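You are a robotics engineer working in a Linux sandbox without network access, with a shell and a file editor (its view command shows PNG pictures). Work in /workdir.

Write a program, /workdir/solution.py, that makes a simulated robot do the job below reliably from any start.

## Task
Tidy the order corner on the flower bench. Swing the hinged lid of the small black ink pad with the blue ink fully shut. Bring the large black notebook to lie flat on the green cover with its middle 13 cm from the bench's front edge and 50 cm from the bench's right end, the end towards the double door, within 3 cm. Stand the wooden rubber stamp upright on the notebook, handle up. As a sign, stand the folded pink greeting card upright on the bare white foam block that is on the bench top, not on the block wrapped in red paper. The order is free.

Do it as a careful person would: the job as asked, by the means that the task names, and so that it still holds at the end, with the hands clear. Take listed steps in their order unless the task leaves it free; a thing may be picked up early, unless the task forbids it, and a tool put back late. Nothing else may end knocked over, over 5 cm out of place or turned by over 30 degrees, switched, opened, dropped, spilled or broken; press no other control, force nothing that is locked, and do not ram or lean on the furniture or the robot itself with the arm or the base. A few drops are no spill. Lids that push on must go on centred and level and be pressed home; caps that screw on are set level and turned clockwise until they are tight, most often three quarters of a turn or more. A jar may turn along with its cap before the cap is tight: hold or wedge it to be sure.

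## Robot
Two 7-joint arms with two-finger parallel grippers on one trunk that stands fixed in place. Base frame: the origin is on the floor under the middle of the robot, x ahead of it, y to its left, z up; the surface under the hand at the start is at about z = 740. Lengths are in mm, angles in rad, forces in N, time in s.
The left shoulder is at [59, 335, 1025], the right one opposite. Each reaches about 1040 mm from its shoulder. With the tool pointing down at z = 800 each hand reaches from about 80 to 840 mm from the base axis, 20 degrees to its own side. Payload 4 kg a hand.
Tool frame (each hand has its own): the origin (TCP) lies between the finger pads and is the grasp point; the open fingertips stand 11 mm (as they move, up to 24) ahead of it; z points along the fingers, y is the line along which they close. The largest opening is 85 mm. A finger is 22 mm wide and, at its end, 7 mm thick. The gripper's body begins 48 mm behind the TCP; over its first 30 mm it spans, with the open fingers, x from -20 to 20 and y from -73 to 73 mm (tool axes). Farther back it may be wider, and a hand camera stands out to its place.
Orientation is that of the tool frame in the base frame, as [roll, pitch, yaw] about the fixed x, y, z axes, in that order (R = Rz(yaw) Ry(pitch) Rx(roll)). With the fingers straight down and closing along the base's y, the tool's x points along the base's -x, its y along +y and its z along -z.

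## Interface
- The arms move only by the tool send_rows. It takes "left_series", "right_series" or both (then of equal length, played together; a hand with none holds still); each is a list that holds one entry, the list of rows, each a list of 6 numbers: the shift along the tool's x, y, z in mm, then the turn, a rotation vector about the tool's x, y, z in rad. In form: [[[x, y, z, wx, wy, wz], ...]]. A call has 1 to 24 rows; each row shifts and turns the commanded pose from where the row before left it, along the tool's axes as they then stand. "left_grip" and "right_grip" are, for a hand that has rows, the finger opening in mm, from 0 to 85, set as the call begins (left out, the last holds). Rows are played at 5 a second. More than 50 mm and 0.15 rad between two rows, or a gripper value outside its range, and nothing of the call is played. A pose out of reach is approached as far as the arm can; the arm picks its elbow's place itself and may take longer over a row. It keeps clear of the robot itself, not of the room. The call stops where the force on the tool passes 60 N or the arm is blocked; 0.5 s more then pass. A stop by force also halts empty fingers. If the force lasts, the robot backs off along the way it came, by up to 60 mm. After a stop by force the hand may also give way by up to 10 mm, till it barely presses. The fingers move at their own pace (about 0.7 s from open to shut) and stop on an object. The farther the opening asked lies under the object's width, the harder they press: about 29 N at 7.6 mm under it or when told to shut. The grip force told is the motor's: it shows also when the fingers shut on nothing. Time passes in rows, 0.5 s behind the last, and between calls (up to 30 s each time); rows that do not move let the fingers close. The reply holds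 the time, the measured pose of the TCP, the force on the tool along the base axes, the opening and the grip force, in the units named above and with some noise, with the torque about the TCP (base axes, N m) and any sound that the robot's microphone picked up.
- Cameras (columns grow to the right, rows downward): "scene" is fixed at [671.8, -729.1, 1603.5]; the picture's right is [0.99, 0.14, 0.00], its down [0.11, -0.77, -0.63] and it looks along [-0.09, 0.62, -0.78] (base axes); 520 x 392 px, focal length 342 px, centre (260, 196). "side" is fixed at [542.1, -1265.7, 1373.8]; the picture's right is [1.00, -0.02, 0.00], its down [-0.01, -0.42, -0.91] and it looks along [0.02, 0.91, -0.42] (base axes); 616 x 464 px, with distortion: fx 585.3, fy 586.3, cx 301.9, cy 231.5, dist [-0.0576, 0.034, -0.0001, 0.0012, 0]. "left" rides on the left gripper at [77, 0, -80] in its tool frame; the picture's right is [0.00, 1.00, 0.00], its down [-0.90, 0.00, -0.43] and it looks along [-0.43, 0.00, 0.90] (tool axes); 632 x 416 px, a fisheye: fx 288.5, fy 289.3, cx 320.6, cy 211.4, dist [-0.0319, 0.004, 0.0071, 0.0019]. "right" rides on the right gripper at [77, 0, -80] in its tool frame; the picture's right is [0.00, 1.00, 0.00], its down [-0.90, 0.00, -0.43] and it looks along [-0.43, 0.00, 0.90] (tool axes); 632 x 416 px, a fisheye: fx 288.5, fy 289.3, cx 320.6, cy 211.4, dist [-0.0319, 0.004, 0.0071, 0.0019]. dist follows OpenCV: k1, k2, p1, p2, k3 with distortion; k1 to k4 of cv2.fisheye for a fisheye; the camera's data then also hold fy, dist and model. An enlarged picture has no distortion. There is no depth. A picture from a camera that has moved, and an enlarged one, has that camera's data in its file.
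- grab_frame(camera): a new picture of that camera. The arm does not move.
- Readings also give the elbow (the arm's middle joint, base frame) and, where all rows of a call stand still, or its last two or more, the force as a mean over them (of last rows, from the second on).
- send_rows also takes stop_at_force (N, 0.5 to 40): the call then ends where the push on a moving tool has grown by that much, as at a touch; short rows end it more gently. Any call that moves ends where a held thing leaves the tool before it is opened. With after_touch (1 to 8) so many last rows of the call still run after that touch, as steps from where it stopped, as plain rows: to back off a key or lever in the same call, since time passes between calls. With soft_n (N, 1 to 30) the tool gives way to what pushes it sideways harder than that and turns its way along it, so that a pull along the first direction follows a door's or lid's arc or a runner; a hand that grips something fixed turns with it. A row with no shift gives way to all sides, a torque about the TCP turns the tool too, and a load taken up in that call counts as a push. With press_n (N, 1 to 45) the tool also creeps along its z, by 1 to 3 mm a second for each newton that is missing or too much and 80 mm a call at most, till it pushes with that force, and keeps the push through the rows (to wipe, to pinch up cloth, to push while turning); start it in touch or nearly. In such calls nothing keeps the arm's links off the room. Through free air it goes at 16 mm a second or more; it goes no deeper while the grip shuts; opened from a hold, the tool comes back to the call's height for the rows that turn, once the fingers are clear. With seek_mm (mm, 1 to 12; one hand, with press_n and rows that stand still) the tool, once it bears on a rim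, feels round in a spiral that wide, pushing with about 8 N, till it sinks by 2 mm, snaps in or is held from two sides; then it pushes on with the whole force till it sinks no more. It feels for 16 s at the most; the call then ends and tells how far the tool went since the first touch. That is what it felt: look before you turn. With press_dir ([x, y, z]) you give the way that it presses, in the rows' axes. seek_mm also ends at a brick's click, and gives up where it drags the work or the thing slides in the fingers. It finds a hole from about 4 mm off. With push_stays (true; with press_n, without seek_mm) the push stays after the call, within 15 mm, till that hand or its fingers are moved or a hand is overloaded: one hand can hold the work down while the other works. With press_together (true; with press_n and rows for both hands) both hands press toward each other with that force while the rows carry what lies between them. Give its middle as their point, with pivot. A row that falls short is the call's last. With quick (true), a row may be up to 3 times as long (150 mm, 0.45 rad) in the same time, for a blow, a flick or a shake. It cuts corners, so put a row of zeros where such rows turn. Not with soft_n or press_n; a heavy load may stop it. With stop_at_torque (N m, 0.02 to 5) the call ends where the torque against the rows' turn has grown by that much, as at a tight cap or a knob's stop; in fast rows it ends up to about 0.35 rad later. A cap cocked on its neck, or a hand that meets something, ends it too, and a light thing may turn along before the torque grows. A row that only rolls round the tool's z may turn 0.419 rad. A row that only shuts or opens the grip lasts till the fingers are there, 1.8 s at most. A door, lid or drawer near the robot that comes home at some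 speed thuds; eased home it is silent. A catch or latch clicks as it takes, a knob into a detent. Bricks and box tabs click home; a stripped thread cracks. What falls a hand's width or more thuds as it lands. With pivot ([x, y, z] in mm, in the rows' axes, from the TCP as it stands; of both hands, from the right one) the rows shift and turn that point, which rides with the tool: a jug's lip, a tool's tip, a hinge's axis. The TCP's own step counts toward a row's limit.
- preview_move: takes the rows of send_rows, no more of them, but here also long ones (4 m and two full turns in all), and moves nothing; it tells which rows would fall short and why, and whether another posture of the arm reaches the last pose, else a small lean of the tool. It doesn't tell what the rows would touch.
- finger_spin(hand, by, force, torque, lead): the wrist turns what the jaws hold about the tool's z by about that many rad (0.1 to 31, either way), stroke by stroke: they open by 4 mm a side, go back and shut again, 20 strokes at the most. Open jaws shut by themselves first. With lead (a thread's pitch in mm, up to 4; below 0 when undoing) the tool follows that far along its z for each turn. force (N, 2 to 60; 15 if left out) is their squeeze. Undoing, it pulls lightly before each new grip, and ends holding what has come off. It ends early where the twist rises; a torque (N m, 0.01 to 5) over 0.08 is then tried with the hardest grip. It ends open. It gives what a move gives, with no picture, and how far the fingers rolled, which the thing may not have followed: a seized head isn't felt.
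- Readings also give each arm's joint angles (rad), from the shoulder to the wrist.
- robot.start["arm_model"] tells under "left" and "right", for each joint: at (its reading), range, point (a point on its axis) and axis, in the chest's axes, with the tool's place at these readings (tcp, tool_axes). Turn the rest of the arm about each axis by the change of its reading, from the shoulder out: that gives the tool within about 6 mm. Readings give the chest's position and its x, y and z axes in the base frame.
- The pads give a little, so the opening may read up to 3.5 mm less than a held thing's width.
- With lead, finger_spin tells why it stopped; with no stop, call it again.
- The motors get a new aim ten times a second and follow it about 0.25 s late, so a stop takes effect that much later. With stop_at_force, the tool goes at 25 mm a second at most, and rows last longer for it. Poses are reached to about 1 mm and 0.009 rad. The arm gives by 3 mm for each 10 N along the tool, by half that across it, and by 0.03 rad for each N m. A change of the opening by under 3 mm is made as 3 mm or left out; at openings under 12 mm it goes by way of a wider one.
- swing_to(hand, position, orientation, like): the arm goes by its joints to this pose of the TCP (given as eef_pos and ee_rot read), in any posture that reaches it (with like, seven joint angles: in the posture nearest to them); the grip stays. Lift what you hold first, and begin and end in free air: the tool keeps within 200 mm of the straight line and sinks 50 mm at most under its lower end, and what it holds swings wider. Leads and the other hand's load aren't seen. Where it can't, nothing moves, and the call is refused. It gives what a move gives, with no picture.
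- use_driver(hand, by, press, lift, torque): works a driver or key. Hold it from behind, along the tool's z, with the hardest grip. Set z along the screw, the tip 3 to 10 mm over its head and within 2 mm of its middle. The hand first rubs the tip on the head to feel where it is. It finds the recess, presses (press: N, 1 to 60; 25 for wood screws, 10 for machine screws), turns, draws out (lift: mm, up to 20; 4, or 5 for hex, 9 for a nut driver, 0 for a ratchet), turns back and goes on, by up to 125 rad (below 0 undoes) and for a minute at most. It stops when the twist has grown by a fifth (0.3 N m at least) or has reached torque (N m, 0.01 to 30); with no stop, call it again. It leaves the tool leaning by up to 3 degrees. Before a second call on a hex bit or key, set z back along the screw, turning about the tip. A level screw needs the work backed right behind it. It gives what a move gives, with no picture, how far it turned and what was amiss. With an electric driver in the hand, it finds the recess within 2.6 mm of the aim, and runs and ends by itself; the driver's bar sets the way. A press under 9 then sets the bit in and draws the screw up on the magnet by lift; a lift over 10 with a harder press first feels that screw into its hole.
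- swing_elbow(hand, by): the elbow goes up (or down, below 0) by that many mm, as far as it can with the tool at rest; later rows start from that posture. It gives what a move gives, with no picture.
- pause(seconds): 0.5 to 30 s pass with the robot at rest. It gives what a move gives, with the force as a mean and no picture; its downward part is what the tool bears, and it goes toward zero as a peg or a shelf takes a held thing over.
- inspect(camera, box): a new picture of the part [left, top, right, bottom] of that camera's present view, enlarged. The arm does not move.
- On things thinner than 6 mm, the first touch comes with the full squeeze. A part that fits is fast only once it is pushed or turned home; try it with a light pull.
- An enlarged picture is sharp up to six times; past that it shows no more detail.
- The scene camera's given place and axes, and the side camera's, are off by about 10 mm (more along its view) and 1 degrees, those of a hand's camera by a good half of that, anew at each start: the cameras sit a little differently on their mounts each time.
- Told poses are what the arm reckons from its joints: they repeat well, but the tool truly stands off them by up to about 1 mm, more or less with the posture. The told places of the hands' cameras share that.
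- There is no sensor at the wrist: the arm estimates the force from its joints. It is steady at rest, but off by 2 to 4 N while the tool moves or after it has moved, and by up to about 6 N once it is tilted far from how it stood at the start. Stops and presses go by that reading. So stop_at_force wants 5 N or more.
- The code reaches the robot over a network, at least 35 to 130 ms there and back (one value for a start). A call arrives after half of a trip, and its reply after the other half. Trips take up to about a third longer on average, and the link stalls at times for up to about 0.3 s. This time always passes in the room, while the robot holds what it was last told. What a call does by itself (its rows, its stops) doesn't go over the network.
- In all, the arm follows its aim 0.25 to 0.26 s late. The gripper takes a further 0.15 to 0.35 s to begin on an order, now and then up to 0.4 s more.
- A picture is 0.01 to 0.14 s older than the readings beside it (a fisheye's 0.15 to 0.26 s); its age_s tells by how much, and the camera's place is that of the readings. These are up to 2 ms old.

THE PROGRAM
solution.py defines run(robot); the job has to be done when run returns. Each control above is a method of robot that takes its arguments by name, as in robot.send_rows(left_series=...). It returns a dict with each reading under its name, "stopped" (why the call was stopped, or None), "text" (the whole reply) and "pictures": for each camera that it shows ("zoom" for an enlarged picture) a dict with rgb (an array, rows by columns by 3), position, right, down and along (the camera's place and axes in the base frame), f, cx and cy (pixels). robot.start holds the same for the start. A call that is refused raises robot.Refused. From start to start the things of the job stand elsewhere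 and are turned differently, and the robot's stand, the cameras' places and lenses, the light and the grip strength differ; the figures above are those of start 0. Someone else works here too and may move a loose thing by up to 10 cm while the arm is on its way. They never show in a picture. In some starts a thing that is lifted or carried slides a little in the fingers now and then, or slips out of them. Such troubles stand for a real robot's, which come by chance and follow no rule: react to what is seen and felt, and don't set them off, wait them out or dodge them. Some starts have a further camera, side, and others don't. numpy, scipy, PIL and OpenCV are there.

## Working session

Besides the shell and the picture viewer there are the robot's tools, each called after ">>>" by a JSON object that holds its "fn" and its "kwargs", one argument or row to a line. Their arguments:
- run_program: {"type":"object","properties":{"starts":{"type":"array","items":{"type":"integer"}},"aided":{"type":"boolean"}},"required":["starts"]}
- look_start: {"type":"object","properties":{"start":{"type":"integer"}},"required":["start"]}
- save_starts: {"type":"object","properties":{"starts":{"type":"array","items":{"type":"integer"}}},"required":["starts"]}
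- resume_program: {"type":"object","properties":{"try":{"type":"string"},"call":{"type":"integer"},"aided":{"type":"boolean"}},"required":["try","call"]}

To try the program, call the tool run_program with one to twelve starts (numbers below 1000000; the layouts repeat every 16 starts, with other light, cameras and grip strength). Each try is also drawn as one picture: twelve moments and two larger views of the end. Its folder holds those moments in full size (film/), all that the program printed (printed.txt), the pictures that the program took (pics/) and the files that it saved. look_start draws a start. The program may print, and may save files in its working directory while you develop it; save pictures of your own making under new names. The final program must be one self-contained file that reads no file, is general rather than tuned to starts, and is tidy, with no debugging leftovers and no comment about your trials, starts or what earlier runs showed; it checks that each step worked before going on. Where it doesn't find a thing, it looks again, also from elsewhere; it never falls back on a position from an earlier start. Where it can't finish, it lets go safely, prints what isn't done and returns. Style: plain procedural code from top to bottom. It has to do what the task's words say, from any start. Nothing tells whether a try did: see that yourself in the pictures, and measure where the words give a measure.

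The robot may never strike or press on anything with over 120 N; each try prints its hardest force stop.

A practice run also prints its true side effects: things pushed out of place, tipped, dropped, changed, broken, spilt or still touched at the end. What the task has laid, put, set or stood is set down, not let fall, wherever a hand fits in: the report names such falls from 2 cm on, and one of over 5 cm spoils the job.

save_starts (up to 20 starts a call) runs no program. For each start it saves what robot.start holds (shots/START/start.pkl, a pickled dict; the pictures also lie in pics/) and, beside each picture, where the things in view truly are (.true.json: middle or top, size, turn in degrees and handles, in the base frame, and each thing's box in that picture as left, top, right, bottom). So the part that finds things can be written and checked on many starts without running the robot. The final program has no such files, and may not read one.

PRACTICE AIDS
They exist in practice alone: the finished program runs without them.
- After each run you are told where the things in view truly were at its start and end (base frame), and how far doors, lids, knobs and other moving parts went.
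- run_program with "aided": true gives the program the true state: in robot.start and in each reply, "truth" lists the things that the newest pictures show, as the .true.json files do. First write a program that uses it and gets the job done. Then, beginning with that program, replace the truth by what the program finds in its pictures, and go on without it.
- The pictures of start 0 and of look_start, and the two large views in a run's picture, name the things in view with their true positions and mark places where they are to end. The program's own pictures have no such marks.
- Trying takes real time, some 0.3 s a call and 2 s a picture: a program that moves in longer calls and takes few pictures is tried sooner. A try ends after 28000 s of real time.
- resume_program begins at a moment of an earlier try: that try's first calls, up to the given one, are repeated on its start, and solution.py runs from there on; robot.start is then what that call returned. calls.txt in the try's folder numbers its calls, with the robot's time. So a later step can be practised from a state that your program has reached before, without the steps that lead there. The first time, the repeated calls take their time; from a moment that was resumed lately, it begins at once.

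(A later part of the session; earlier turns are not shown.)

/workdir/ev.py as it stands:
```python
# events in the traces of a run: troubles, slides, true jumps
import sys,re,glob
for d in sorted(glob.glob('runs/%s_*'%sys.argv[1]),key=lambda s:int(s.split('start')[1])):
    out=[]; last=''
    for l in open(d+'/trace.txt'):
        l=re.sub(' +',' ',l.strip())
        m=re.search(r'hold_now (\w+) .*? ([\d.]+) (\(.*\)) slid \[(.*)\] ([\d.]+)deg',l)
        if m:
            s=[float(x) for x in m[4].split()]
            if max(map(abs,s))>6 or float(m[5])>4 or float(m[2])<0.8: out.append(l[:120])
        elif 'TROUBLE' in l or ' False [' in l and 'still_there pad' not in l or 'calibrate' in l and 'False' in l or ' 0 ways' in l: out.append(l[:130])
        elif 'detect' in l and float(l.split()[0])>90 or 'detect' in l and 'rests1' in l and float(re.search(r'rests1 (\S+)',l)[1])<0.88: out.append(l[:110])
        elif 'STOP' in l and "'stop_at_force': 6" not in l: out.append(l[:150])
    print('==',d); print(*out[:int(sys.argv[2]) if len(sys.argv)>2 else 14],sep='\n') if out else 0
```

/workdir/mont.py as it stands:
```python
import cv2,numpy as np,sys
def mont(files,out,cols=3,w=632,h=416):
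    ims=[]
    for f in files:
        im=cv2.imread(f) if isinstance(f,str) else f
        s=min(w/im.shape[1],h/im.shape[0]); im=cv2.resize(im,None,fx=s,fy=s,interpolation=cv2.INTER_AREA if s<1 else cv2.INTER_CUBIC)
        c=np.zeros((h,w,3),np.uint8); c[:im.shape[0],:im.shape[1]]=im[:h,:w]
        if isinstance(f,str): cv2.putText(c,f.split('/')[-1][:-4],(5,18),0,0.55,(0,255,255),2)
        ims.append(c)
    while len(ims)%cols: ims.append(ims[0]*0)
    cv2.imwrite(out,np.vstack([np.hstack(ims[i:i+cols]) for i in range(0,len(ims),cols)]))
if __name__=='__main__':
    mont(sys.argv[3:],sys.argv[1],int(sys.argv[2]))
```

>>> {"fn": "run_program", "kwargs": {
  "starts": [100,101,102,103,104,105,106,107,108,109,110,111]
}}

```text
start 100: the program ran to its end; ended at 391 s after 232 calls; force stops 0; side effects: none; picture: runs/010_start100/film.png
truly, at the start (base frame, mm): ink pad lid middle [636.0, -260.0, 788.0], turned to 110.2 degrees (shut 0.0, open 150.0); notebook middle [477.0, 113.0, 746.0], turned -60.0 degrees; green bench cover top [512.0, -74.0, 740.0], turned -90.0 degrees; rubber stamp middle [606.0, -402.0, 779.0], turned 15.0 degrees; greeting card middle [441.0, 337.0, 814.0], turned -123.0 degrees; foam block middle [859.0, 276.0, 763.0], turned -54.0 degrees; ink pad middle [580.0, -260.0, 747.0], turned 0.0 degrees; tool drawer middle [575.0, -198.0, 617.0], slid to 0.0 (shut 0.0, open 300.0); gold wrapping sheet middle [787.0, -373.0, 747.0], its own corners [[699.0, -301.0, 750.0], [715.0, -462.0, 740.0], [874.0, -448.0, 740.0], [860.0, -284.0, 740.0]], 100% lying open; black paper offcut middle [807.0, -197.0, 744.0], its own corners [[733.0, -140.0, 756.0], [750.0, -255.0, 751.0], [875.0, -279.0, 741.0], [869.0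, -115.0, 740.0]], 100% lying open
truly, at the end (base frame, mm): ink pad lid middle [578.0, -260.0, 760.0], turned to -0.0 degrees (shut 0.0, open 150.0); notebook middle [508.0, -27.0, 746.0], turned -61.0 degrees; green bench cover top [512.0, -74.0, 740.0], turned -90.0 degrees; rubber stamp middle [510.0, -30.0, 792.0], turned 22.0 degrees; greeting card middle [852.0, 268.0, 860.0], turned 147.0 degrees; foam block middle [859.0, 276.0, 763.0], turned -53.0 degrees; ink pad middle [579.0, -260.0, 747.0], turned 0.0 degrees
truly, parts that move: ink pad lid turns from 0 (shut) to 150 (open) degrees: 110.2 at the start, -0 to 110.2 on the way, -0 at the end; tool drawer slides from 0 (shut) to 300 (open) mm: 0 at the start, 0 to 0 on the way, 0 at the end; ribbon drawer slides from 0 (shut) to 300 (open) mm: 0 at the start, 0 to 0 on the way, 0 at the end
lay_notebook: the notebook is not where it was
All done.
t=391 calls=232 pictures=81

start 101: the program ran to its end; ended at 1029 s after 506 calls; force stops 0; side effects: greeting card tipped; picture: runs/010_start101/film.png
truly, at the start (base frame, mm): ink pad lid middle [636.0, -210.0, 788.0], turned to 110.2 degrees (shut 0.0, open 150.0); notebook middle [505.0, 233.0, 746.0], turned -60.0 degrees; green bench cover top [512.0, -24.0, 740.0], turned -90.0 degrees; rubber stamp middle [434.0, -191.0, 779.0], turned 65.0 degrees; greeting card middle [516.0, 567.0, 814.0], turned -124.0 degrees; foam block middle [859.0, 326.0, 763.0], turned -54.0 degrees; ink pad middle [580.0, -210.0, 747.0], turned 0.0 degrees; black paper offcut middle [807.0, -147.0, 744.0], its own corners [[733.0, -90.0, 756.0], [750.0, -205.0, 751.0], [875.0, -229.0, 741.0], [869.0, -65.0, 740.0]], 100%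 lying open; tool drawer middle [575.0, -148.0, 617.0], slid to 0.0 (shut 0.0, open 300.0); short maroon offcut middle [836.0, -159.0, 742.0], its own corners [[795.0, -131.0, 742.0], [780.0, -206.0, 748.0], [891.0, -234.0, 741.0], [878.0, -65.0, 740.0]], 100% lying open; gold wrapping sheet middle [787.0, -323.0, 747.0], its own corners [[699.0, -251.0, 750.0], [715.0, -412.0, 740.0], [874.0, -398.0, 740.0], [860.0, -234.0, 740.0]], 100% lying open
truly, at the end (base frame, mm): ink pad lid middle [579.0, -210.0, 760.0], turned to -0.0 degrees (shut 0.0, open 150.0); notebook middle [511.0, 25.0, 746.0], turned -49.0 degrees; green bench cover top [512.0, -24.0, 740.0], turned -90.0 degrees; rubber stamp middle [508.0, -21.0, 792.0], turned 60.0 degrees; greeting card middle [733.0, 402.0, 756.0], turned -136.0 degrees; foam block middle [860.0, 326.0, 763.0], turned -53.0 degrees; ink pad middle [580.0, -210.0, 747.0], turned 0.0 degrees
truly, parts that move: ink pad lid turns from 0 (shut) to 150 (open) degrees: 110.2 at the start, -0 to 110.2 on the way, -0 at the end; tool drawer slides from 0 (shut) to 300 (open) mm: 0 at the start, 0 to 0 on the way, 0 at the end; ribbon drawer slides from 0 (shut) to 300 (open) mm: 0 at the start, 0 to 0 on the way, 0 at the end
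stand_card: the card is not in the fingers
stand_card: no hand can get at the card
stand_card: no hand can get at the card
stand_card: no hand can get at the card
stand_card: no hand can get at the card
lay_notebook: the notebook is not where it was
stand_stamp: the right hand was stopped: stopped in row 15 (right hand): the held thing left the tool; the commanded pose is now the measured one
stand_card: no hand can get at the card
stand_card: no hand can get at the card
stand_card: no hand can get at the card
stand_card: no hand can get at the card
stand_card: no hand can get at the card
stand_card: no hand can get at the card
stand_card: no hand can get at the card
stand_card: no hand can get at the card
stand_card: no hand can get at the card
stand_card: no hand can get at the card
Not done: stand the card on the foam block
t=1029 calls=506 pictures=102

start 102: the program ran to its end; ended at 450 s after 259 calls; force stops 0; side effects: none; picture: runs/010_start102/film.png
truly, at the start (base frame, mm): ink pad lid middle [636.0, -310.0, 788.0], turned to 110.2 degrees (shut 0.0, open 150.0); notebook middle [485.0, 79.0, 746.0], turned -60.0 degrees; green bench cover top [512.0, -124.0, 740.0], turned -90.0 degrees; rubber stamp middle [623.0, -458.0, 779.0], turned 151.0 degrees; greeting card middle [663.0, 451.0, 814.0], turned 110.0 degrees; foam block middle [859.0, 226.0, 763.0], turned -54.0 degrees; ink pad middle [580.0, -310.0, 747.0], turned 0.0 degrees; gold wrapping sheet middle [787.0, -423.0, 747.0], its own corners [[699.0, -351.0, 750.0], [715.0, -512.0, 740.0], [874.0, -498.0, 740.0], [860.0, -334.0, 740.0]], 100% lying open; black paper offcut middle [807.0, -247.0, 744.0], its own corners [[733.0, -190.0, 756.0], [750.0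, -304.0, 751.0], [875.0, -328.0, 741.0], [869.0, -165.0, 740.0]], 100% lying open; tool drawer middle [575.0, -248.0, 617.0], slid to 0.0 (shut 0.0, open 300.0); short maroon offcut middle [836.0, -259.0, 742.0], its own corners [[795.0, -231.0, 742.0], [780.0, -306.0, 748.0], [891.0, -334.0, 741.0], [878.0, -165.0, 740.0]], 100% lying open; small grey offcut middle [840.0, -493.0, 747.0], its own corners [[817.0, -428.0, 754.0], [822.0, -496.0, 745.0], [862.0, -604.0, 741.0], [860.0, -443.0, 753.0]], 100% lying open
truly, at the end (base frame, mm): ink pad lid middle [579.0, -310.0, 760.0], turned to -0.0 degrees (shut 0.0, open 150.0); notebook middle [511.0, -77.0, 746.0], turned -51.0 degrees; green bench cover top [512.0, -124.0, 740.0], turned -90.0 degrees; rubber stamp middle [513.0, -78.0, 792.0], turned 165.0 degrees; greeting card middle [855.0, 215.0, 860.0], turned 169.0 degrees; foam block middle [859.0, 226.0, 763.0], turned -54.0 degrees; ink pad middle [579.0, -310.0, 747.0], turned 0.0 degrees
truly, parts that move: ink pad lid turns from 0 (shut) to 150 (open) degrees: 110.2 at the start, -0 to 110.2 on the way, -0 at the end; tool drawer slides from 0 (shut) to 300 (open) mm: 0 at the start, 0 to 0 on the way, 0 at the end; ribbon drawer slides from 0 (shut) to 300 (open) mm: 0 at the start, 0 to 0 on the way, 0 at the end
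All done.
t=450 calls=259 pictures=90

start 103: the program ran to its end; ended at 346 s after 207 calls; force stops 0; side effects: none; picture: runs/010_start103/film.png
truly, at the start (base frame, mm): ink pad lid middle [586.0, -260.0, 788.0], turned to 110.2 degrees (shut 0.0, open 150.0); notebook middle [536.0, 139.0, 746.0], turned -60.0 degrees; green bench cover top [462.0, -74.0, 740.0], turned -90.0 degrees; rubber stamp middle [516.0, -481.0, 779.0], turned 51.0 degrees; greeting card middle [501.0, 558.0, 814.0], turned -60.0 degrees; foam block middle [809.0, 276.0, 763.0], turned -54.0 degrees; ink pad middle [530.0, -260.0, 747.0], turned 0.0 degrees; gold wrapping sheet middle [737.0, -373.0, 747.0], its own corners [[649.0, -301.0, 750.0], [665.0, -462.0, 740.0], [824.0, -448.0, 740.0], [810.0, -284.0, 740.0]], 100% lying open; black paper offcut middle [757.0, -197.0, 744.0], its own corners [[683.0, -140.0, 756.0], [700.0, -255.0, 751.0], [825.0, -279.0, 741.0], [819.0, -115.0, 740.0]], 100% lying open; short maroon offcut middle [786.0, -209.0, 742.0], its own corners [[745.0, -181.0, 742.0], [730.0, -256.0, 748.0], [841.0, -284.0, 741.0], [828.0, -115.0, 740.0]], 100% lying open
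truly, at the end (base frame, mm): ink pad lid middle [529.0, -260.0, 760.0], turned to -0.0 degrees (shut 0.0, open 150.0); notebook middle [462.0, -27.0, 746.0], turned -54.0 degrees; green bench cover top [462.0, -74.0, 740.0], turned -90.0 degrees; rubber stamp middle [464.0, -27.0, 792.0], turned 62.0 degrees; greeting card middle [817.0, 266.0, 860.0], turned -130.0 degrees; foam block middle [809.0, 277.0, 763.0], turned -53.0 degrees; ink pad middle [530.0, -260.0, 747.0], turned 0.0 degrees
truly, parts that move: ink pad lid turns from 0 (shut) to 150 (open) degrees: 110.2 at the start, -0 to 110.2 on the way, -0 at the end
All done.
t=346 calls=207 pictures=74

start 104: the program ran to its end; ended at 410 s after 240 calls; force stops 0; side effects: none; picture: runs/010_start104/film.png
truly, at the start (base frame, mm): ink pad lid middle [636.0, -310.0, 788.0], turned to 110.2 degrees (shut 0.0, open 150.0); notebook middle [532.0, 135.0, 746.0], turned -60.0 degrees; green bench cover top [512.0, -124.0, 740.0], turned -90.0 degrees; rubber stamp middle [434.0, -259.0, 779.0], turned -112.0 degrees; greeting card middle [468.0, 384.0, 814.0], turned 103.0 degrees; foam block middle [859.0, 226.0, 763.0], turned -54.0 degrees; ink pad middle [580.0, -310.0, 747.0], turned 0.0 degrees; tool drawer middle [575.0, -248.0, 617.0], slid to 0.0 (shut 0.0, open 300.0); black paper offcut middle [807.0, -247.0, 744.0], its own corners [[733.0, -190.0, 756.0], [750.0, -305.0, 751.0], [875.0, -329.0, 741.0], [869.0, -165.0, 740.0]], 100% lying open; gold wrapping sheet middle [787.0, -423.0, 747.0], its own corners [[699.0, -351.0, 750.0], [715.0, -512.0, 740.0], [874.0, -498.0, 740.0], [860.0, -334.0, 740.0]], 100% lying open
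truly, at the end (base frame, mm): ink pad lid middle [578.0, -310.0, 760.0], turned to -0.0 degrees (shut 0.0, open 150.0); notebook middle [513.0, -80.0, 746.0], turned -36.0 degrees; green bench cover top [512.0, -124.0, 740.0], turned -90.0 degrees; rubber stamp middle [515.0, -81.0, 792.0], turned -102.0 degrees; greeting card middle [848.0, 223.0, 860.0], turned 112.0 degrees; foam block middle [860.0, 226.0, 763.0], turned -54.0 degrees; ink pad middle [579.0, -310.0, 747.0], turned 0.0 degrees
truly, parts that move: ink pad lid turns from 0 (shut) to 150 (open) degrees: 110.2 at the start, -0 to 110.2 on the way, -0 at the end; tool drawer slides from 0 (shut) to 300 (open) mm: 0 at the start, 0 to 0 on the way, 0 at the end; ribbon drawer slides from 0 (shut) to 300 (open) mm: 0 at the start, 0 to 0 on the way, 0 at the end
All done.
t=410 calls=240 pictures=80

start 105: the program ran to its end; ended at 363 s after 210 calls; force stops 0; side effects: none; picture: runs/010_start105/film.png
truly, at the start (base frame, mm): ink pad lid middle [586.0, -260.0, 788.0], turned to 110.2 degrees (shut 0.0, open 150.0); notebook middle [519.0, 29.0, 746.0], turned -60.0 degrees; green bench cover top [462.0, -74.0, 740.0], turned -90.0 degrees; rubber stamp middle [380.0, -396.0, 779.0], turned -83.0 degrees; greeting card middle [497.0, 500.0, 814.0], turned 114.0 degrees; foam block middle [809.0, 276.0, 763.0], turned -54.0 degrees; ink pad middle [530.0, -260.0, 747.0], turned 0.0 degrees; gold wrapping sheet middle [737.0, -373.0, 747.0], its own corners [[649.0, -301.0, 750.0], [665.0, -462.0, 740.0], [824.0, -448.0, 740.0], [810.0, -284.0, 740.0]], 100% lying open; black paper offcut middle [757.0, -197.0, 744.0], its own corners [[683.0, -140.0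, 756.0], [700.0, -255.0, 751.0], [825.0, -279.0, 741.0], [819.0, -115.0, 740.0]], 100% lying open; tool drawer middle [525.0, -198.0, 617.0], slid to 0.0 (shut 0.0, open 300.0); short maroon offcut middle [786.0, -209.0, 742.0], its own corners [[745.0, -181.0, 742.0], [730.0, -256.0, 748.0], [841.0, -284.0, 741.0], [828.0, -115.0, 740.0]], 100% lying open
truly, at the end (base frame, mm): ink pad lid middle [529.0, -260.0, 760.0], turned to -0.0 degrees (shut 0.0, open 150.0); notebook middle [460.0, -30.0, 746.0], turned -61.0 degrees; green bench cover top [462.0, -74.0, 740.0], turned -90.0 degrees; rubber stamp middle [463.0, -33.0, 792.0], turned -71.0 degrees; greeting card middle [798.0, 270.0, 860.0], turned 124.0 degrees; foam block middle [810.0, 276.0, 763.0], turned -54.0 degrees; ink pad middle [530.0, -260.0, 747.0], turned 0.0 degrees
truly, parts that move: ink pad lid turns from 0 (shut) to 150 (open) degrees: 110.2 at the start, -0 to 110.2 on the way, -0 at the end; tool drawer slides from 0 (shut) to 300 (open) mm: 0 at the start, 0 to 0 on the way, 0 at the end; ribbon drawer slides from 0 (shut) to 300 (open) mm: 0 at the start, 0 to 0 on the way, 0 at the end
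All done.
t=363 calls=210 pictures=74

start 106: the program ran to its end; ended at 334 s after 208 calls; force stops 0; side effects: none; picture: runs/010_start106/film.png
truly, at the start (base frame, mm): ink pad lid middle [636.0, -260.0, 788.0], turned to 110.2 degrees (shut 0.0, open 150.0); notebook middle [475.0, 61.0, 746.0], turned -60.0 degrees; green bench cover top [512.0, -74.0, 740.0], turned -90.0 degrees; rubber stamp middle [424.0, -213.0, 779.0], turned -156.0 degrees; greeting card middle [558.0, 470.0, 814.0], turned 115.0 degrees; foam block middle [859.0, 276.0, 763.0], turned -54.0 degrees; ink pad middle [580.0, -260.0, 747.0], turned 0.0 degrees; tool drawer middle [575.0, -198.0, 617.0], slid to 0.0 (shut 0.0, open 300.0); gold wrapping sheet middle [787.0, -373.0, 747.0], its own corners [[699.0, -301.0, 750.0], [715.0, -462.0, 740.0], [874.0, -448.0, 740.0], [860.0, -284.0, 740.0]], 100% lying open
truly, at the end (base frame, mm): ink pad lid middle [579.0, -260.0, 760.0], turned to -0.0 degrees (shut 0.0, open 150.0); notebook middle [512.0, -30.0, 746.0], turned -61.0 degrees; green bench cover top [512.0, -74.0, 740.0], turned -90.0 degrees; rubber stamp middle [513.0, -33.0, 792.0], turned -139.0 degrees; greeting card middle [847.0, 272.0, 860.0], turned 125.0 degrees; foam block middle [860.0, 276.0, 763.0], turned -54.0 degrees; ink pad middle [579.0, -260.0, 747.0], turned 0.0 degrees; strip of tape middle [396.0, 606.0, 740.0], its own corners [[366.0, 609.0, 740.0], [367.0, 597.0, 740.0], [427.0, 603.0, 740.0], [425.0, 615.0, 740.0]], 100% lying open
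truly, parts that move: ink pad lid turns from 0 (shut) to 150 (open) degrees: 110.2 at the start, -0 to 110.2 on the way, -0 at the end; tool drawer slides from 0 (shut) to 300 (open) mm: 0 at the start, 0 to 0 on the way, 0 at the end; ribbon drawer slides from 0 (shut) to 300 (open) mm: 0 at the start, 0 to 0 on the way, 0 at the end
All done.
t=334 calls=208 pictures=72

start 107: the program ran to its end; ended at 376 s after 233 calls; force stops 0; side effects: none; picture: runs/010_start107/film.png
truly, at the start (base frame, mm): ink pad lid middle [636.0, -260.0, 788.0], turned to 110.2 degrees (shut 0.0, open 150.0); notebook middle [524.0, 85.0, 746.0], turned -60.0 degrees; green bench cover top [512.0, -74.0, 740.0], turned -90.0 degrees; rubber stamp middle [540.0, -472.0, 779.0], turned 22.0 degrees; greeting card middle [430.0, 353.0, 814.0], turned -103.0 degrees; foam block middle [859.0, 276.0, 763.0], turned -54.0 degrees; ink pad middle [580.0, -260.0, 747.0], turned 0.0 degrees; tool drawer middle [575.0, -198.0, 617.0], slid to 0.0 (shut 0.0, open 300.0); gold wrapping sheet middle [787.0, -373.0, 747.0], its own corners [[699.0, -301.0, 750.0], [715.0, -462.0, 740.0], [874.0, -448.0, 740.0], [860.0, -284.0, 740.0]], 100% lying open; black paper offcut middle [807.0, -197.0, 744.0], its own corners [[733.0, -140.0, 756.0], [750.0, -255.0, 751.0], [875.0, -279.0, 741.0], [869.0, -115.0, 740.0]], 100% lying open
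truly, at the end (base frame, mm): ink pad lid middle [579.0, -260.0, 760.0], turned to -0.0 degrees (shut 0.0, open 150.0); notebook middle [515.0, -25.0, 746.0], turned -54.0 degrees; green bench cover top [512.0, -74.0, 740.0], turned -90.0 degrees; rubber stamp middle [517.0, -26.0, 792.0], turned 10.0 degrees; greeting card middle [856.0, 264.0, 860.0], turned 167.0 degrees; foam block middle [859.0, 276.0, 763.0], turned -53.0 degrees; ink pad middle [579.0, -260.0, 747.0], turned 0.0 degrees
truly, parts that move: ink pad lid turns from 0 (shut) to 150 (open) degrees: 110.2 at the start, -0 to 110.2 on the way, -0 at the end; tool drawer slides from 0 (shut) to 300 (open) mm: 0 at the start, 0 to 0 on the way, 0 at the end; ribbon drawer slides from 0 (shut) to 300 (open) mm: 0 at the start, 0 to 0 on the way, 0 at the end
lay_notebook: the notebook is not where it was
All done.
t=376 calls=233 pictures=81

start 108: the program ran to its end; ended at 401 s after 238 calls; force stops 0; side effects: none; picture: runs/010_start108/film.png
truly, at the start (base frame, mm): ink pad lid middle [636.0, -260.0, 788.0], turned to 110.2 degrees (shut 0.0, open 150.0); notebook middle [586.0, -58.0, 746.0], turned -60.0 degrees; green bench cover top [512.0, -74.0, 740.0], turned -90.0 degrees; rubber stamp middle [632.0, -484.0, 779.0], turned 113.0 degrees; greeting card middle [446.0, 219.0, 814.0], turned -134.0 degrees; foam block middle [859.0, 276.0, 763.0], turned -54.0 degrees; ink pad middle [580.0, -260.0, 747.0], turned 0.0 degrees
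truly, at the end (base frame, mm): ink pad lid middle [579.0, -260.0, 760.0], turned to -0.0 degrees (shut 0.0, open 150.0); notebook middle [510.0, -26.0, 746.0], turned -62.0 degrees; green bench cover top [512.0, -74.0, 740.0], turned -90.0 degrees; rubber stamp middle [511.0, -29.0, 792.0], turned 128.0 degrees; greeting card middle [854.0, 265.0, 860.0], turned 156.0 degrees; foam block middle [860.0, 276.0, 763.0], turned -54.0 degrees; ink pad middle [580.0, -260.0, 747.0], turned 0.0 degrees
truly, parts that move: ink pad lid turns from 0 (shut) to 150 (open) degrees: 110.2 at the start, -0 to 110.2 on the way, -0 at the end; tool drawer slides from 0 (shut) to 300 (open) mm: 0 at the start, 0 to 0 on the way, 0 at the end; ribbon drawer slides from 0 (shut) to 300 (open) mm: 0 at the start, 0 to 0 on the way, 0 at the end
lay_notebook: the notebook is not where it was
All done.
t=401 calls=238 pictures=82

start 109: the program ran to its end; ended at 409 s after 234 calls; force stops 0; side effects: none; picture: runs/010_start109/film.png
truly, at the start (base frame, mm): ink pad lid middle [636.0, -260.0, 788.0], turned to 110.2 degrees (shut 0.0, open 150.0); notebook middle [538.0, 69.0, 746.0], turned -60.0 degrees; green bench cover top [512.0, -74.0, 740.0], turned -90.0 degrees; rubber stamp middle [640.0, -359.0, 779.0], turned 146.0 degrees; greeting card middle [562.0, 493.0, 814.0], turned 71.0 degrees; foam block middle [859.0, 276.0, 763.0], turned -54.0 degrees; ink pad middle [580.0, -260.0, 747.0], turned 0.0 degrees
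truly, at the end (base frame, mm): ink pad lid middle [579.0, -260.0, 760.0], turned to -0.0 degrees (shut 0.0, open 150.0); notebook middle [509.0, -26.0, 746.0], turned -54.0 degrees; green bench cover top [512.0, -74.0, 740.0], turned -90.0 degrees; rubber stamp middle [512.0, -30.0, 792.0], turned 154.0 degrees; greeting card middle [859.0, 265.0, 860.0], turned -180.0 degrees; foam block middle [859.0, 276.0, 763.0], turned -53.0 degrees; ink pad middle [580.0, -260.0, 747.0], turned 0.0 degrees
truly, parts that move: ink pad lid turns from 0 (shut) to 150 (open) degrees: 110.2 at the start, -0 to 110.2 on the way, -0 at the end; tool drawer slides from 0 (shut) to 300 (open) mm: 0 at the start, 0 to 0 on the way, 0 at the end; ribbon drawer slides from 0 (shut) to 300 (open) mm: 0 at the start, 0 to 0 on the way, 0 at the end
lay_notebook: the notebook is not where it was
All done.
t=409 calls=234 pictures=81

start 110: the program ran to its end; ended at 342 s after 204 calls; force stops 0; side effects: none; picture: runs/010_start110/film.png
truly, at the start (base frame, mm): ink pad lid middle [586.0, -260.0, 788.0], turned to 110.2 degrees (shut 0.0, open 150.0); notebook middle [520.0, 132.0, 746.0], turned -60.0 degrees; green bench cover top [462.0, -74.0, 740.0], turned -90.0 degrees; rubber stamp middle [366.0, -295.0, 779.0], turned 41.0 degrees; greeting card middle [557.0, 433.0, 814.0], turned 75.0 degrees; foam block middle [809.0, 276.0, 763.0], turned -54.0 degrees; ink pad middle [530.0, -260.0, 747.0], turned 0.0 degrees; black paper offcut middle [757.0, -197.0, 744.0], its own corners [[683.0, -140.0, 756.0], [700.0, -255.0, 751.0], [825.0, -279.0, 741.0], [819.0, -115.0, 740.0]], 100% lying open; gold wrapping sheet middle [737.0, -373.0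, 747.0], its own corners [[649.0, -301.0, 750.0], [665.0, -462.0, 740.0], [824.0, -448.0, 740.0], [810.0, -284.0, 740.0]], 100% lying open; tool drawer middle [525.0, -198.0, 617.0], slid to 0.0 (shut 0.0, open 300.0); short maroon offcut middle [786.0, -209.0, 742.0], its own corners [[745.0, -181.0, 742.0], [730.0, -256.0, 748.0], [841.0, -284.0, 741.0], [828.0, -115.0, 740.0]], 100% lying open
truly, at the end (base frame, mm): ink pad lid middle [529.0, -260.0, 760.0], turned to -0.0 degrees (shut 0.0, open 150.0); notebook middle [460.0, -28.0, 746.0], turned -56.0 degrees; green bench cover top [462.0, -74.0, 740.0], turned -90.0 degrees; rubber stamp middle [465.0, -33.0, 792.0], turned 37.0 degrees; greeting card middle [798.0, 270.0, 860.0], turned 124.0 degrees; foam block middle [809.0, 276.0, 763.0], turned -54.0 degrees; ink pad middle [529.0, -260.0, 747.0], turned 0.0 degrees; strip of tape middle [346.0, 606.0, 740.0], its own corners [[316.0, 609.0, 740.0], [317.0, 597.0, 740.0], [377.0, 603.0, 740.0], [375.0, 615.0, 740.0]], 100% lying open
truly, parts that move: ink pad lid turns from 0 (shut) to 150 (open) degrees: 110.2 at the start, -0 to 110.2 on the way, -0 at the end; tool drawer slides from 0 (shut) to 300 (open) mm: 0 at the start, 0 to 0 on the way, 0 at the end; ribbon drawer slides from 0 (shut) to 300 (open) mm: 0 at the start, 0 to 0 on the way, 0 at the end
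All done.
t=342 calls=204 pictures=70

start 111: the program ran to its end; ended at 351 s after 210 calls; force stops 0; side effects: none; picture: runs/010_start111/film.png
truly, at the start (base frame, mm): ink pad lid middle [636.0, -310.0, 788.0], turned to 110.2 degrees (shut 0.0, open 150.0); notebook middle [553.0, 106.0, 746.0], turned -60.0 degrees; green bench cover top [512.0, -124.0, 740.0], turned -90.0 degrees; rubber stamp middle [550.0, -439.0, 779.0], turned -156.0 degrees; greeting card middle [432.0, 324.0, 814.0], turned -62.0 degrees; foam block middle [859.0, 226.0, 763.0], turned -54.0 degrees; ink pad middle [580.0, -310.0, 747.0], turned 0.0 degrees
truly, at the end (base frame, mm): ink pad lid middle [579.0, -310.0, 760.0], turned to -0.0 degrees (shut 0.0, open 150.0); notebook middle [510.0, -72.0, 746.0], turned -55.0 degrees; green bench cover top [512.0, -124.0, 740.0], turned -90.0 degrees; rubber stamp middle [512.0, -74.0, 792.0], turned -146.0 degrees; greeting card middle [863.0, 215.0, 860.0], turned -172.0 degrees; foam block middle [859.0, 226.0, 763.0], turned -54.0 degrees; ink pad middle [580.0, -310.0, 747.0], turned 0.0 degrees
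truly, parts that move: ink pad lid turns from 0 (shut) to 150 (open) degrees: 110.2 at the start, -0 to 110.2 on the way, -0 at the end; tool drawer slides from 0 (shut) to 300 (open) mm: 0 at the start, 0 to 0 on the way, 0 at the end; ribbon drawer slides from 0 (shut) to 300 (open) mm: 0 at the start, 0 to 0 on the way, 0 at the end
All done.
t=351 calls=210 pictures=74
```

```bash
cd /workdir; grep -n "card\|TROUBLE" runs/010_start101/trace.txt | sed -e 's/  */ /g' | cut -c1-170 | sed -n 1,30p; grep -n "held thing left" -B8 -A14 runs/010_start101/trace.txt | sed -e 's/  */ /g' | cut -c1-190 | head -60; python3 ev.py 010 6 | grep -v "attempt" | head -70
```

```text
20: 48.5 #28 detect card [6, 7, 8, 9] rests1 0.99 (507.7 575.9 740.0 h-108 l0) 
49: 123.6 #60 still_there card [18] True [1.0] (507.7 576.4 740.0 h-108 l0) 
51: 128.7 #62 plan_transfer left card 462 ways [1.8s]
54: 135.3 #65 get_ready card left hold [ 28. 23. 123.] z [-0.41 -0.12 -0.91] x [-0.87 -0.25 0.42] heading -178 [2.1s]
55: 135.3 #67 still_there card [19, 20] True [1.0, 1.0] (507.7 577.4 740.0 h-108 l0) 
57: 138.3 #70 still_there card [21, 22] True [0.99, 1.0] (508.2 577.4 740.0 h-108 l0) 
59: 141.0 #73 still_there card [23, 24] True [0.98, 0.99] (507.7 575.9 740.0 h-108 l0) 
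61: 143.6 #76 still_there card [25, 26] True [0.94, 0.97] (507.7 576.4 740.0 h-108 l0) 
63: 146.0 #79 still_there card [27, 28] True [0.89, 0.97] (509.2 578.9 740.0 h-108 l0) 
66: 150.7 #83 hold_now card [29, 30] 0.93 (509.6 575.3 788.7 h-109 l1) slid [-1. 0.3 -6. ] 0.6deg 
68: 154.2 #86 hold_now card [31, 32] 0.98 (620.3 497.2 783.6 h-130 l0) slid [-0. 0.3 0.5] 0.5deg 
70: 159.0 #89 !!!! TROUBLE the card is not in the fingers like 0.98
75: 168.3 #94 attempt stand_card -> False [4.3s]
79: 187.4 #101 still_there card [36] False [0.0] (620.3 497.2 783.6 h-130 l0) 
81: 200.2 #105 detect card [36, 37] rests1 0.86 (689.5 403.5 740.0 h-24 l0) [1.5s]
82: 200.2 #105 detect card [36, 37] rests2 1.00 (799.9 356.8 753.9 h-135 l90) [2.2s]
84: 206.5 #107 plan_transfer left card 0 ways 
86: 211.7 #109 plan_transfer left card 0 ways 
88: 215.7 #111 plan_transfer right card 0 ways 
89: 215.7 #111 get_ready card None 
91: 221.1 #114 plan_transfer left card 0 ways 
93: 226.8 #117 plan_transfer left card 0 ways 
94: 226.8 #117 plan_transfer right card 0 ways 
95: 226.8 #117 get_ready card None 
96: 226.8 #117 !!!! TROUBLE no hand can get at the card like 1.00
97: 226.8 #117 attempt stand_card -> False [7.1s]
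101: 235.6 #124 still_there card [39] True [1.0] (693.6 460.3 753.9 h-135 l90) 
103: 241.7 #126 plan_transfer left card 0 ways 
105: 247.8 #128 plan_transfer left card 0 ways 
107: 258.3 #131 plan_transfer right card 0 ways 
221- 480.1 #251 still_there stamp [65] True [0.99] (432.5 -189.8 740.0 h69 l0) 
222- 482.4 #252 send_rows right 8 {'stop_at_force': 8} [432.3, -190.0, 794.1] F [1.5, 0.1, 0.2] gap 60.8 
223- 482.4 #253 still_there stamp [66] True [0.98] (433.0 -189.8 740.0 h69 l0) 
224- 484.5 #254 send_rows right 4 {'right_grip': 0.0} [432.5, -189.9, 794.5] F [2.4, 0.0, 0.4] gap 31.2 
225- 486.7 #255 send_rows right 8 {} [432.7, -190.0, 827.3] F [2.3, 0.6, -2.2] gap 31.2 
226- 486.7 #257 hold_now stamp [67, 68] 0.96 (431.8 -190.2 771.3 h65 l0) slid [0. 1.3 1.5] 4.3deg 
227- 491.6 #258 send_rows right 19 {} [472.7, -83.3, 828.1] F [1.5, -0.1, -0.9] gap 31.2 
228- 491.6 #260 hold_now stamp [69, 70] 0.96 (471.4 -83.1 772.6 h61 l0) slid [-0. 0.3 -0.5] 0.7deg 
229: 495.4 #261 send_rows right 19 {} [508.8, 6.0, 829.0] F [0.3, -0.6, -1.1] gap 0.0 STOP stopped in row 15 (right hand): the held thing left the tool ['stopped in row 15 (right hand): the 
230: 495.4 #261 !!!! TROUBLE the right hand was stopped: stopped in row 15 (right hand): the held thing left the tool; the commanded pose is now the measured one like 0.96
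231- 499.4 #263 send_rows right 11 {} [509.1, 6.3, 909.2] F [2.0, 0.1, -1.9] gap 0.0 
232- 500.8 #264 send_rows right 4 {} [508.9, 6.3, 938.6] F [1.9, 0.8, -0.4] gap 0.0 
233- 500.8 #264 attempt stand_stamp -> False [6.0s]
234- 512.7 #267 travel left to [514.4, 276.6, 958.9] q [-0.56, 0.66, -0.28, 1.63, -0.68, 1.27, 2.24] cost 4.1 of 14 
235- 512.7 #268 still_there notebook [71] True [0.91] (513.2 23.3 740.0 h131 l0) 
236- 528.9 #275 travel left to [357.4, -17.3, 1000.2] q [0.53, 0.15, -0.6, 2.09, 0.85, 0.55, -1.23] cost 3.8 of 21 
237- 528.9 #276 still_there stamp [72] False [0.0] (471.4 -83.1 772.6 h61 l0) 
238- 543.7 #280 travel left to [471.4, 169.9, 1023.5] q [0.22, 0.44, 0.56, 1.82, -1.04, 1.49, 2.32] cost 5.8 of 21 
239- 543.7 #281 detect stamp [72, 73] rests1 1.00 (508.4 -21.6 753.0 h57 l0) 
240- 543.7 #281 attempt stand_stamp -> True [2.4s]
241- 548.3 #283 travel right to [579.5, -209.0, 980.9] q [0.34, 0.58, 0.21, 1.27, -0.12, 1.3, -2.23] cost 3.2 of 189 
242- 548.3 #284 still_there pad [74] True [0.95] (578.8 -209.8 740.0 h1 l0) 
243- 548.3 #284 attempt shut_lid -> True 
244- 553.8 #287 travel left to [775.8, 277.0, 971.5] q [0.42, 0.85, 0.55, 0.96, -0.18, 1.05, 2.57] cost 3.4 of 74 
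== runs/010_start100
152.3 #84 hold_now card [29, 30] 0.93 (436.0 346.0 791.1 h-106 l2) slid [ 0. 2.7 -7. ] 1.6deg
213.4 #125 still_there notebook [46] False [0.3] (480.3 109.1 740.0 h120 l0)
213.4 #125 !!!! TROUBLE the notebook is not where it was like 0.98
222.9 #130 still_there notebook [47] False [0.24] (480.3 109.1 740.0 h120 l0)
== runs/010_start101
159.0 #89 !!!! TROUBLE the card is not in the fingers like 0.98
187.4 #101 still_there card [36] False [0.0] (620.3 497.2 783.6 h-130 l0)
200.2 #105 detect card [36, 37] rests1 0.86 (689.5 403.5 740.0 h-24 l0) [1.5s]
200.2 #105 detect card [36, 37] rests2 1.00 (799.9 356.8 753.9 h-135 l90) [2.2s]
206.5 #107 plan_transfer left card 0 ways
== runs/010_start102
143.4 #65 plan_transfer left card 0 ways
150.0 #68 plan_transfer left card 0 ways
154.7 #70 plan_transfer right card 0 ways
== runs/010_start103
== runs/010_start104
249.8 #141 still_there notebook [48] False [0.56] (512.1 -80.1 740.0 h120 l0)
260.7 #145 detect notebook [48, 49] rests1 0.99 (518.2 -73.5 740.0 h142 l0)
== runs/010_start105
299.9 #170 hold_now stamp [60, 61] 0.85 (432.5 -159.1 779.0 h102 l2) slid [-1. -0.3 -0. ] 4.1deg
== runs/010_start106
== runs/010_start107
208.2 #126 still_there notebook [46] False [0.26] (525.0 83.2 740.0 h120 l0)
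208.2 #126 !!!! TROUBLE the notebook is not where it was like 1.00
214.9 #131 still_there notebook [47] False [0.29] (525.0 83.2 740.0 h120 l0)
225.3 #135 detect notebook [47, 48] rests1 0.99 (526.1 -2.5 740.0 h123 l0)
== runs/010_start108
228.7 #131 still_there notebook [47] False [0.39] (589.5 -61.7 740.0 h120 l0)
228.7 #131 !!!! TROUBLE the notebook is not where it was like 1.00
236.8 #136 still_there notebook [48] False [0.44] (589.5 -61.7 740.0 h120 l0)
250.7 #140 detect notebook [48, 49] rests1 0.94 (558.6 -10.8 740.0 h-59 l0)
== runs/010_start109
230.5 #127 still_there notebook [46] False [0.34] (538.6 64.2 740.0 h120 l0)
230.5 #127 !!!! TROUBLE the notebook is not where it was like 1.00
237.6 #132 still_there notebook [47] False [0.37] (538.6 64.2 740.0 h120 l0)
247.9 #136 detect notebook [47, 48] rests1 1.00 (567.1 122.8 740.0 h120 l0)
== runs/010_start110
280.1 #161 hold_now stamp [54, 55] 0.94 (360.0 -292.3 772.5 h41 l7) slid [ 2. -0.2 0. ] 6.5deg
== runs/010_start111
```

View /workdir/runs/010_start101/film.png

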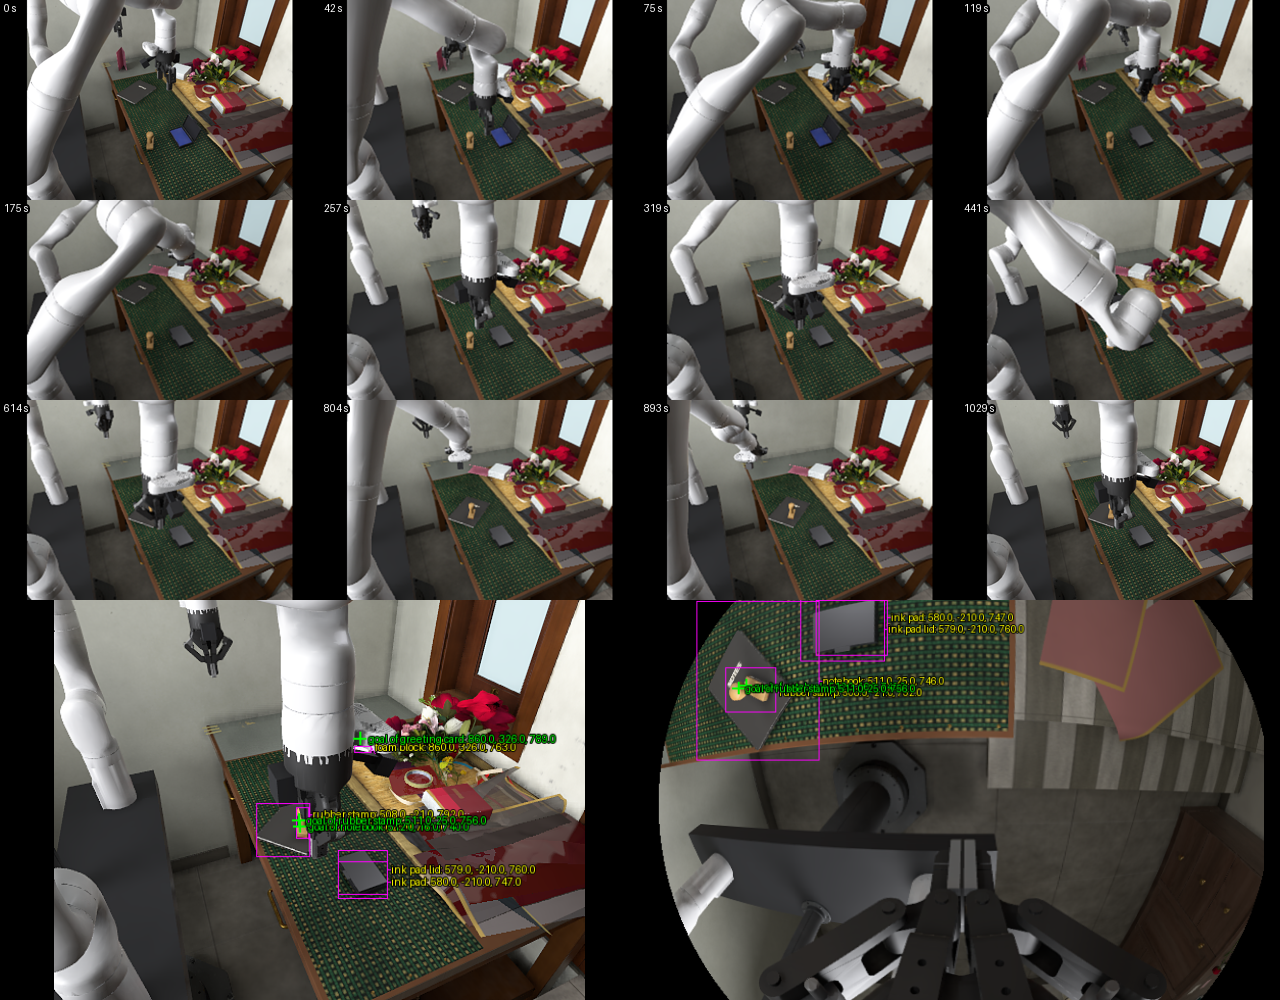

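```bash
cd /workdir; sed -n 64,76p runs/010_start101/trace.txt | sed -e 's/  */ /g' | cut -c1-220; python3 off.py runs/010_start101 v/a.png raw:33 raw:34 raw:35 card:36 card:37 raw:39
```

```text
 148.1 #80 send_rows left 4 {'left_grip': 0.0} [520.4, 542.9, 863.4] F [0.0, -0.5, 0.2] gap 1.3 
 150.7 #81 send_rows left 10 {} [520.4, 541.6, 906.8] F [0.7, -1.1, -0.6] gap 1.3 
 150.7 #83 hold_now card [29, 30] 0.93 (509.6 575.3 788.7 h-109 l1) slid [-1. 0.3 -6. ] 0.6deg 
 154.2 #84 send_rows left 13 {} [618.4, 462.7, 902.4] F [-0.5, -0.2, -1.5] gap 1.3 
 154.2 #86 hold_now card [31, 32] 0.98 (620.3 497.2 783.6 h-130 l0) slid [-0. 0.3 0.5] 0.5deg 
 159.0 #87 send_rows left 19 {} [725.4, 381.8, 903.0] F [-2.3, 0.3, -0.7] gap 4.7 
 159.0 #89 !!!! TROUBLE the card is not in the fingers like 0.98
 162.6 #91 send_rows left 24 {'stop_at_force': 6} [725.9, 379.1, 890.8] F [-1.5, -1.5, 1.2] gap 4.7 STOP stopped in row 9 (left hand): the force on the tool changed ['stopped in row 9 (left hand): the force on the tool c
 164.4 #92 send_rows left 4 {'left_grip': 20.0} [725.7, 381.5, 889.9] F [-0.3, -0.6, -0.5] gap 20.0 
 167.1 #93 send_rows left 11 {} [701.4, 358.0, 962.4] F [-1.0, -1.0, -0.6] gap 20.0 
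 168.3 #94 send_rows left 3 {} [700.4, 358.8, 962.4] F [-1.2, -1.2, -1.1] gap 20.0 
 168.3 #94 attempt stand_card -> False [4.3s]
 182.4 #97 travel left to [762.0, 325.2, 970.9] q [-0.49, 1.05, -1.35, 1.15, 1.27, 1.24, 2.49] cost 3.3 of 66 
card:36 1.0
card:37 1.0
```

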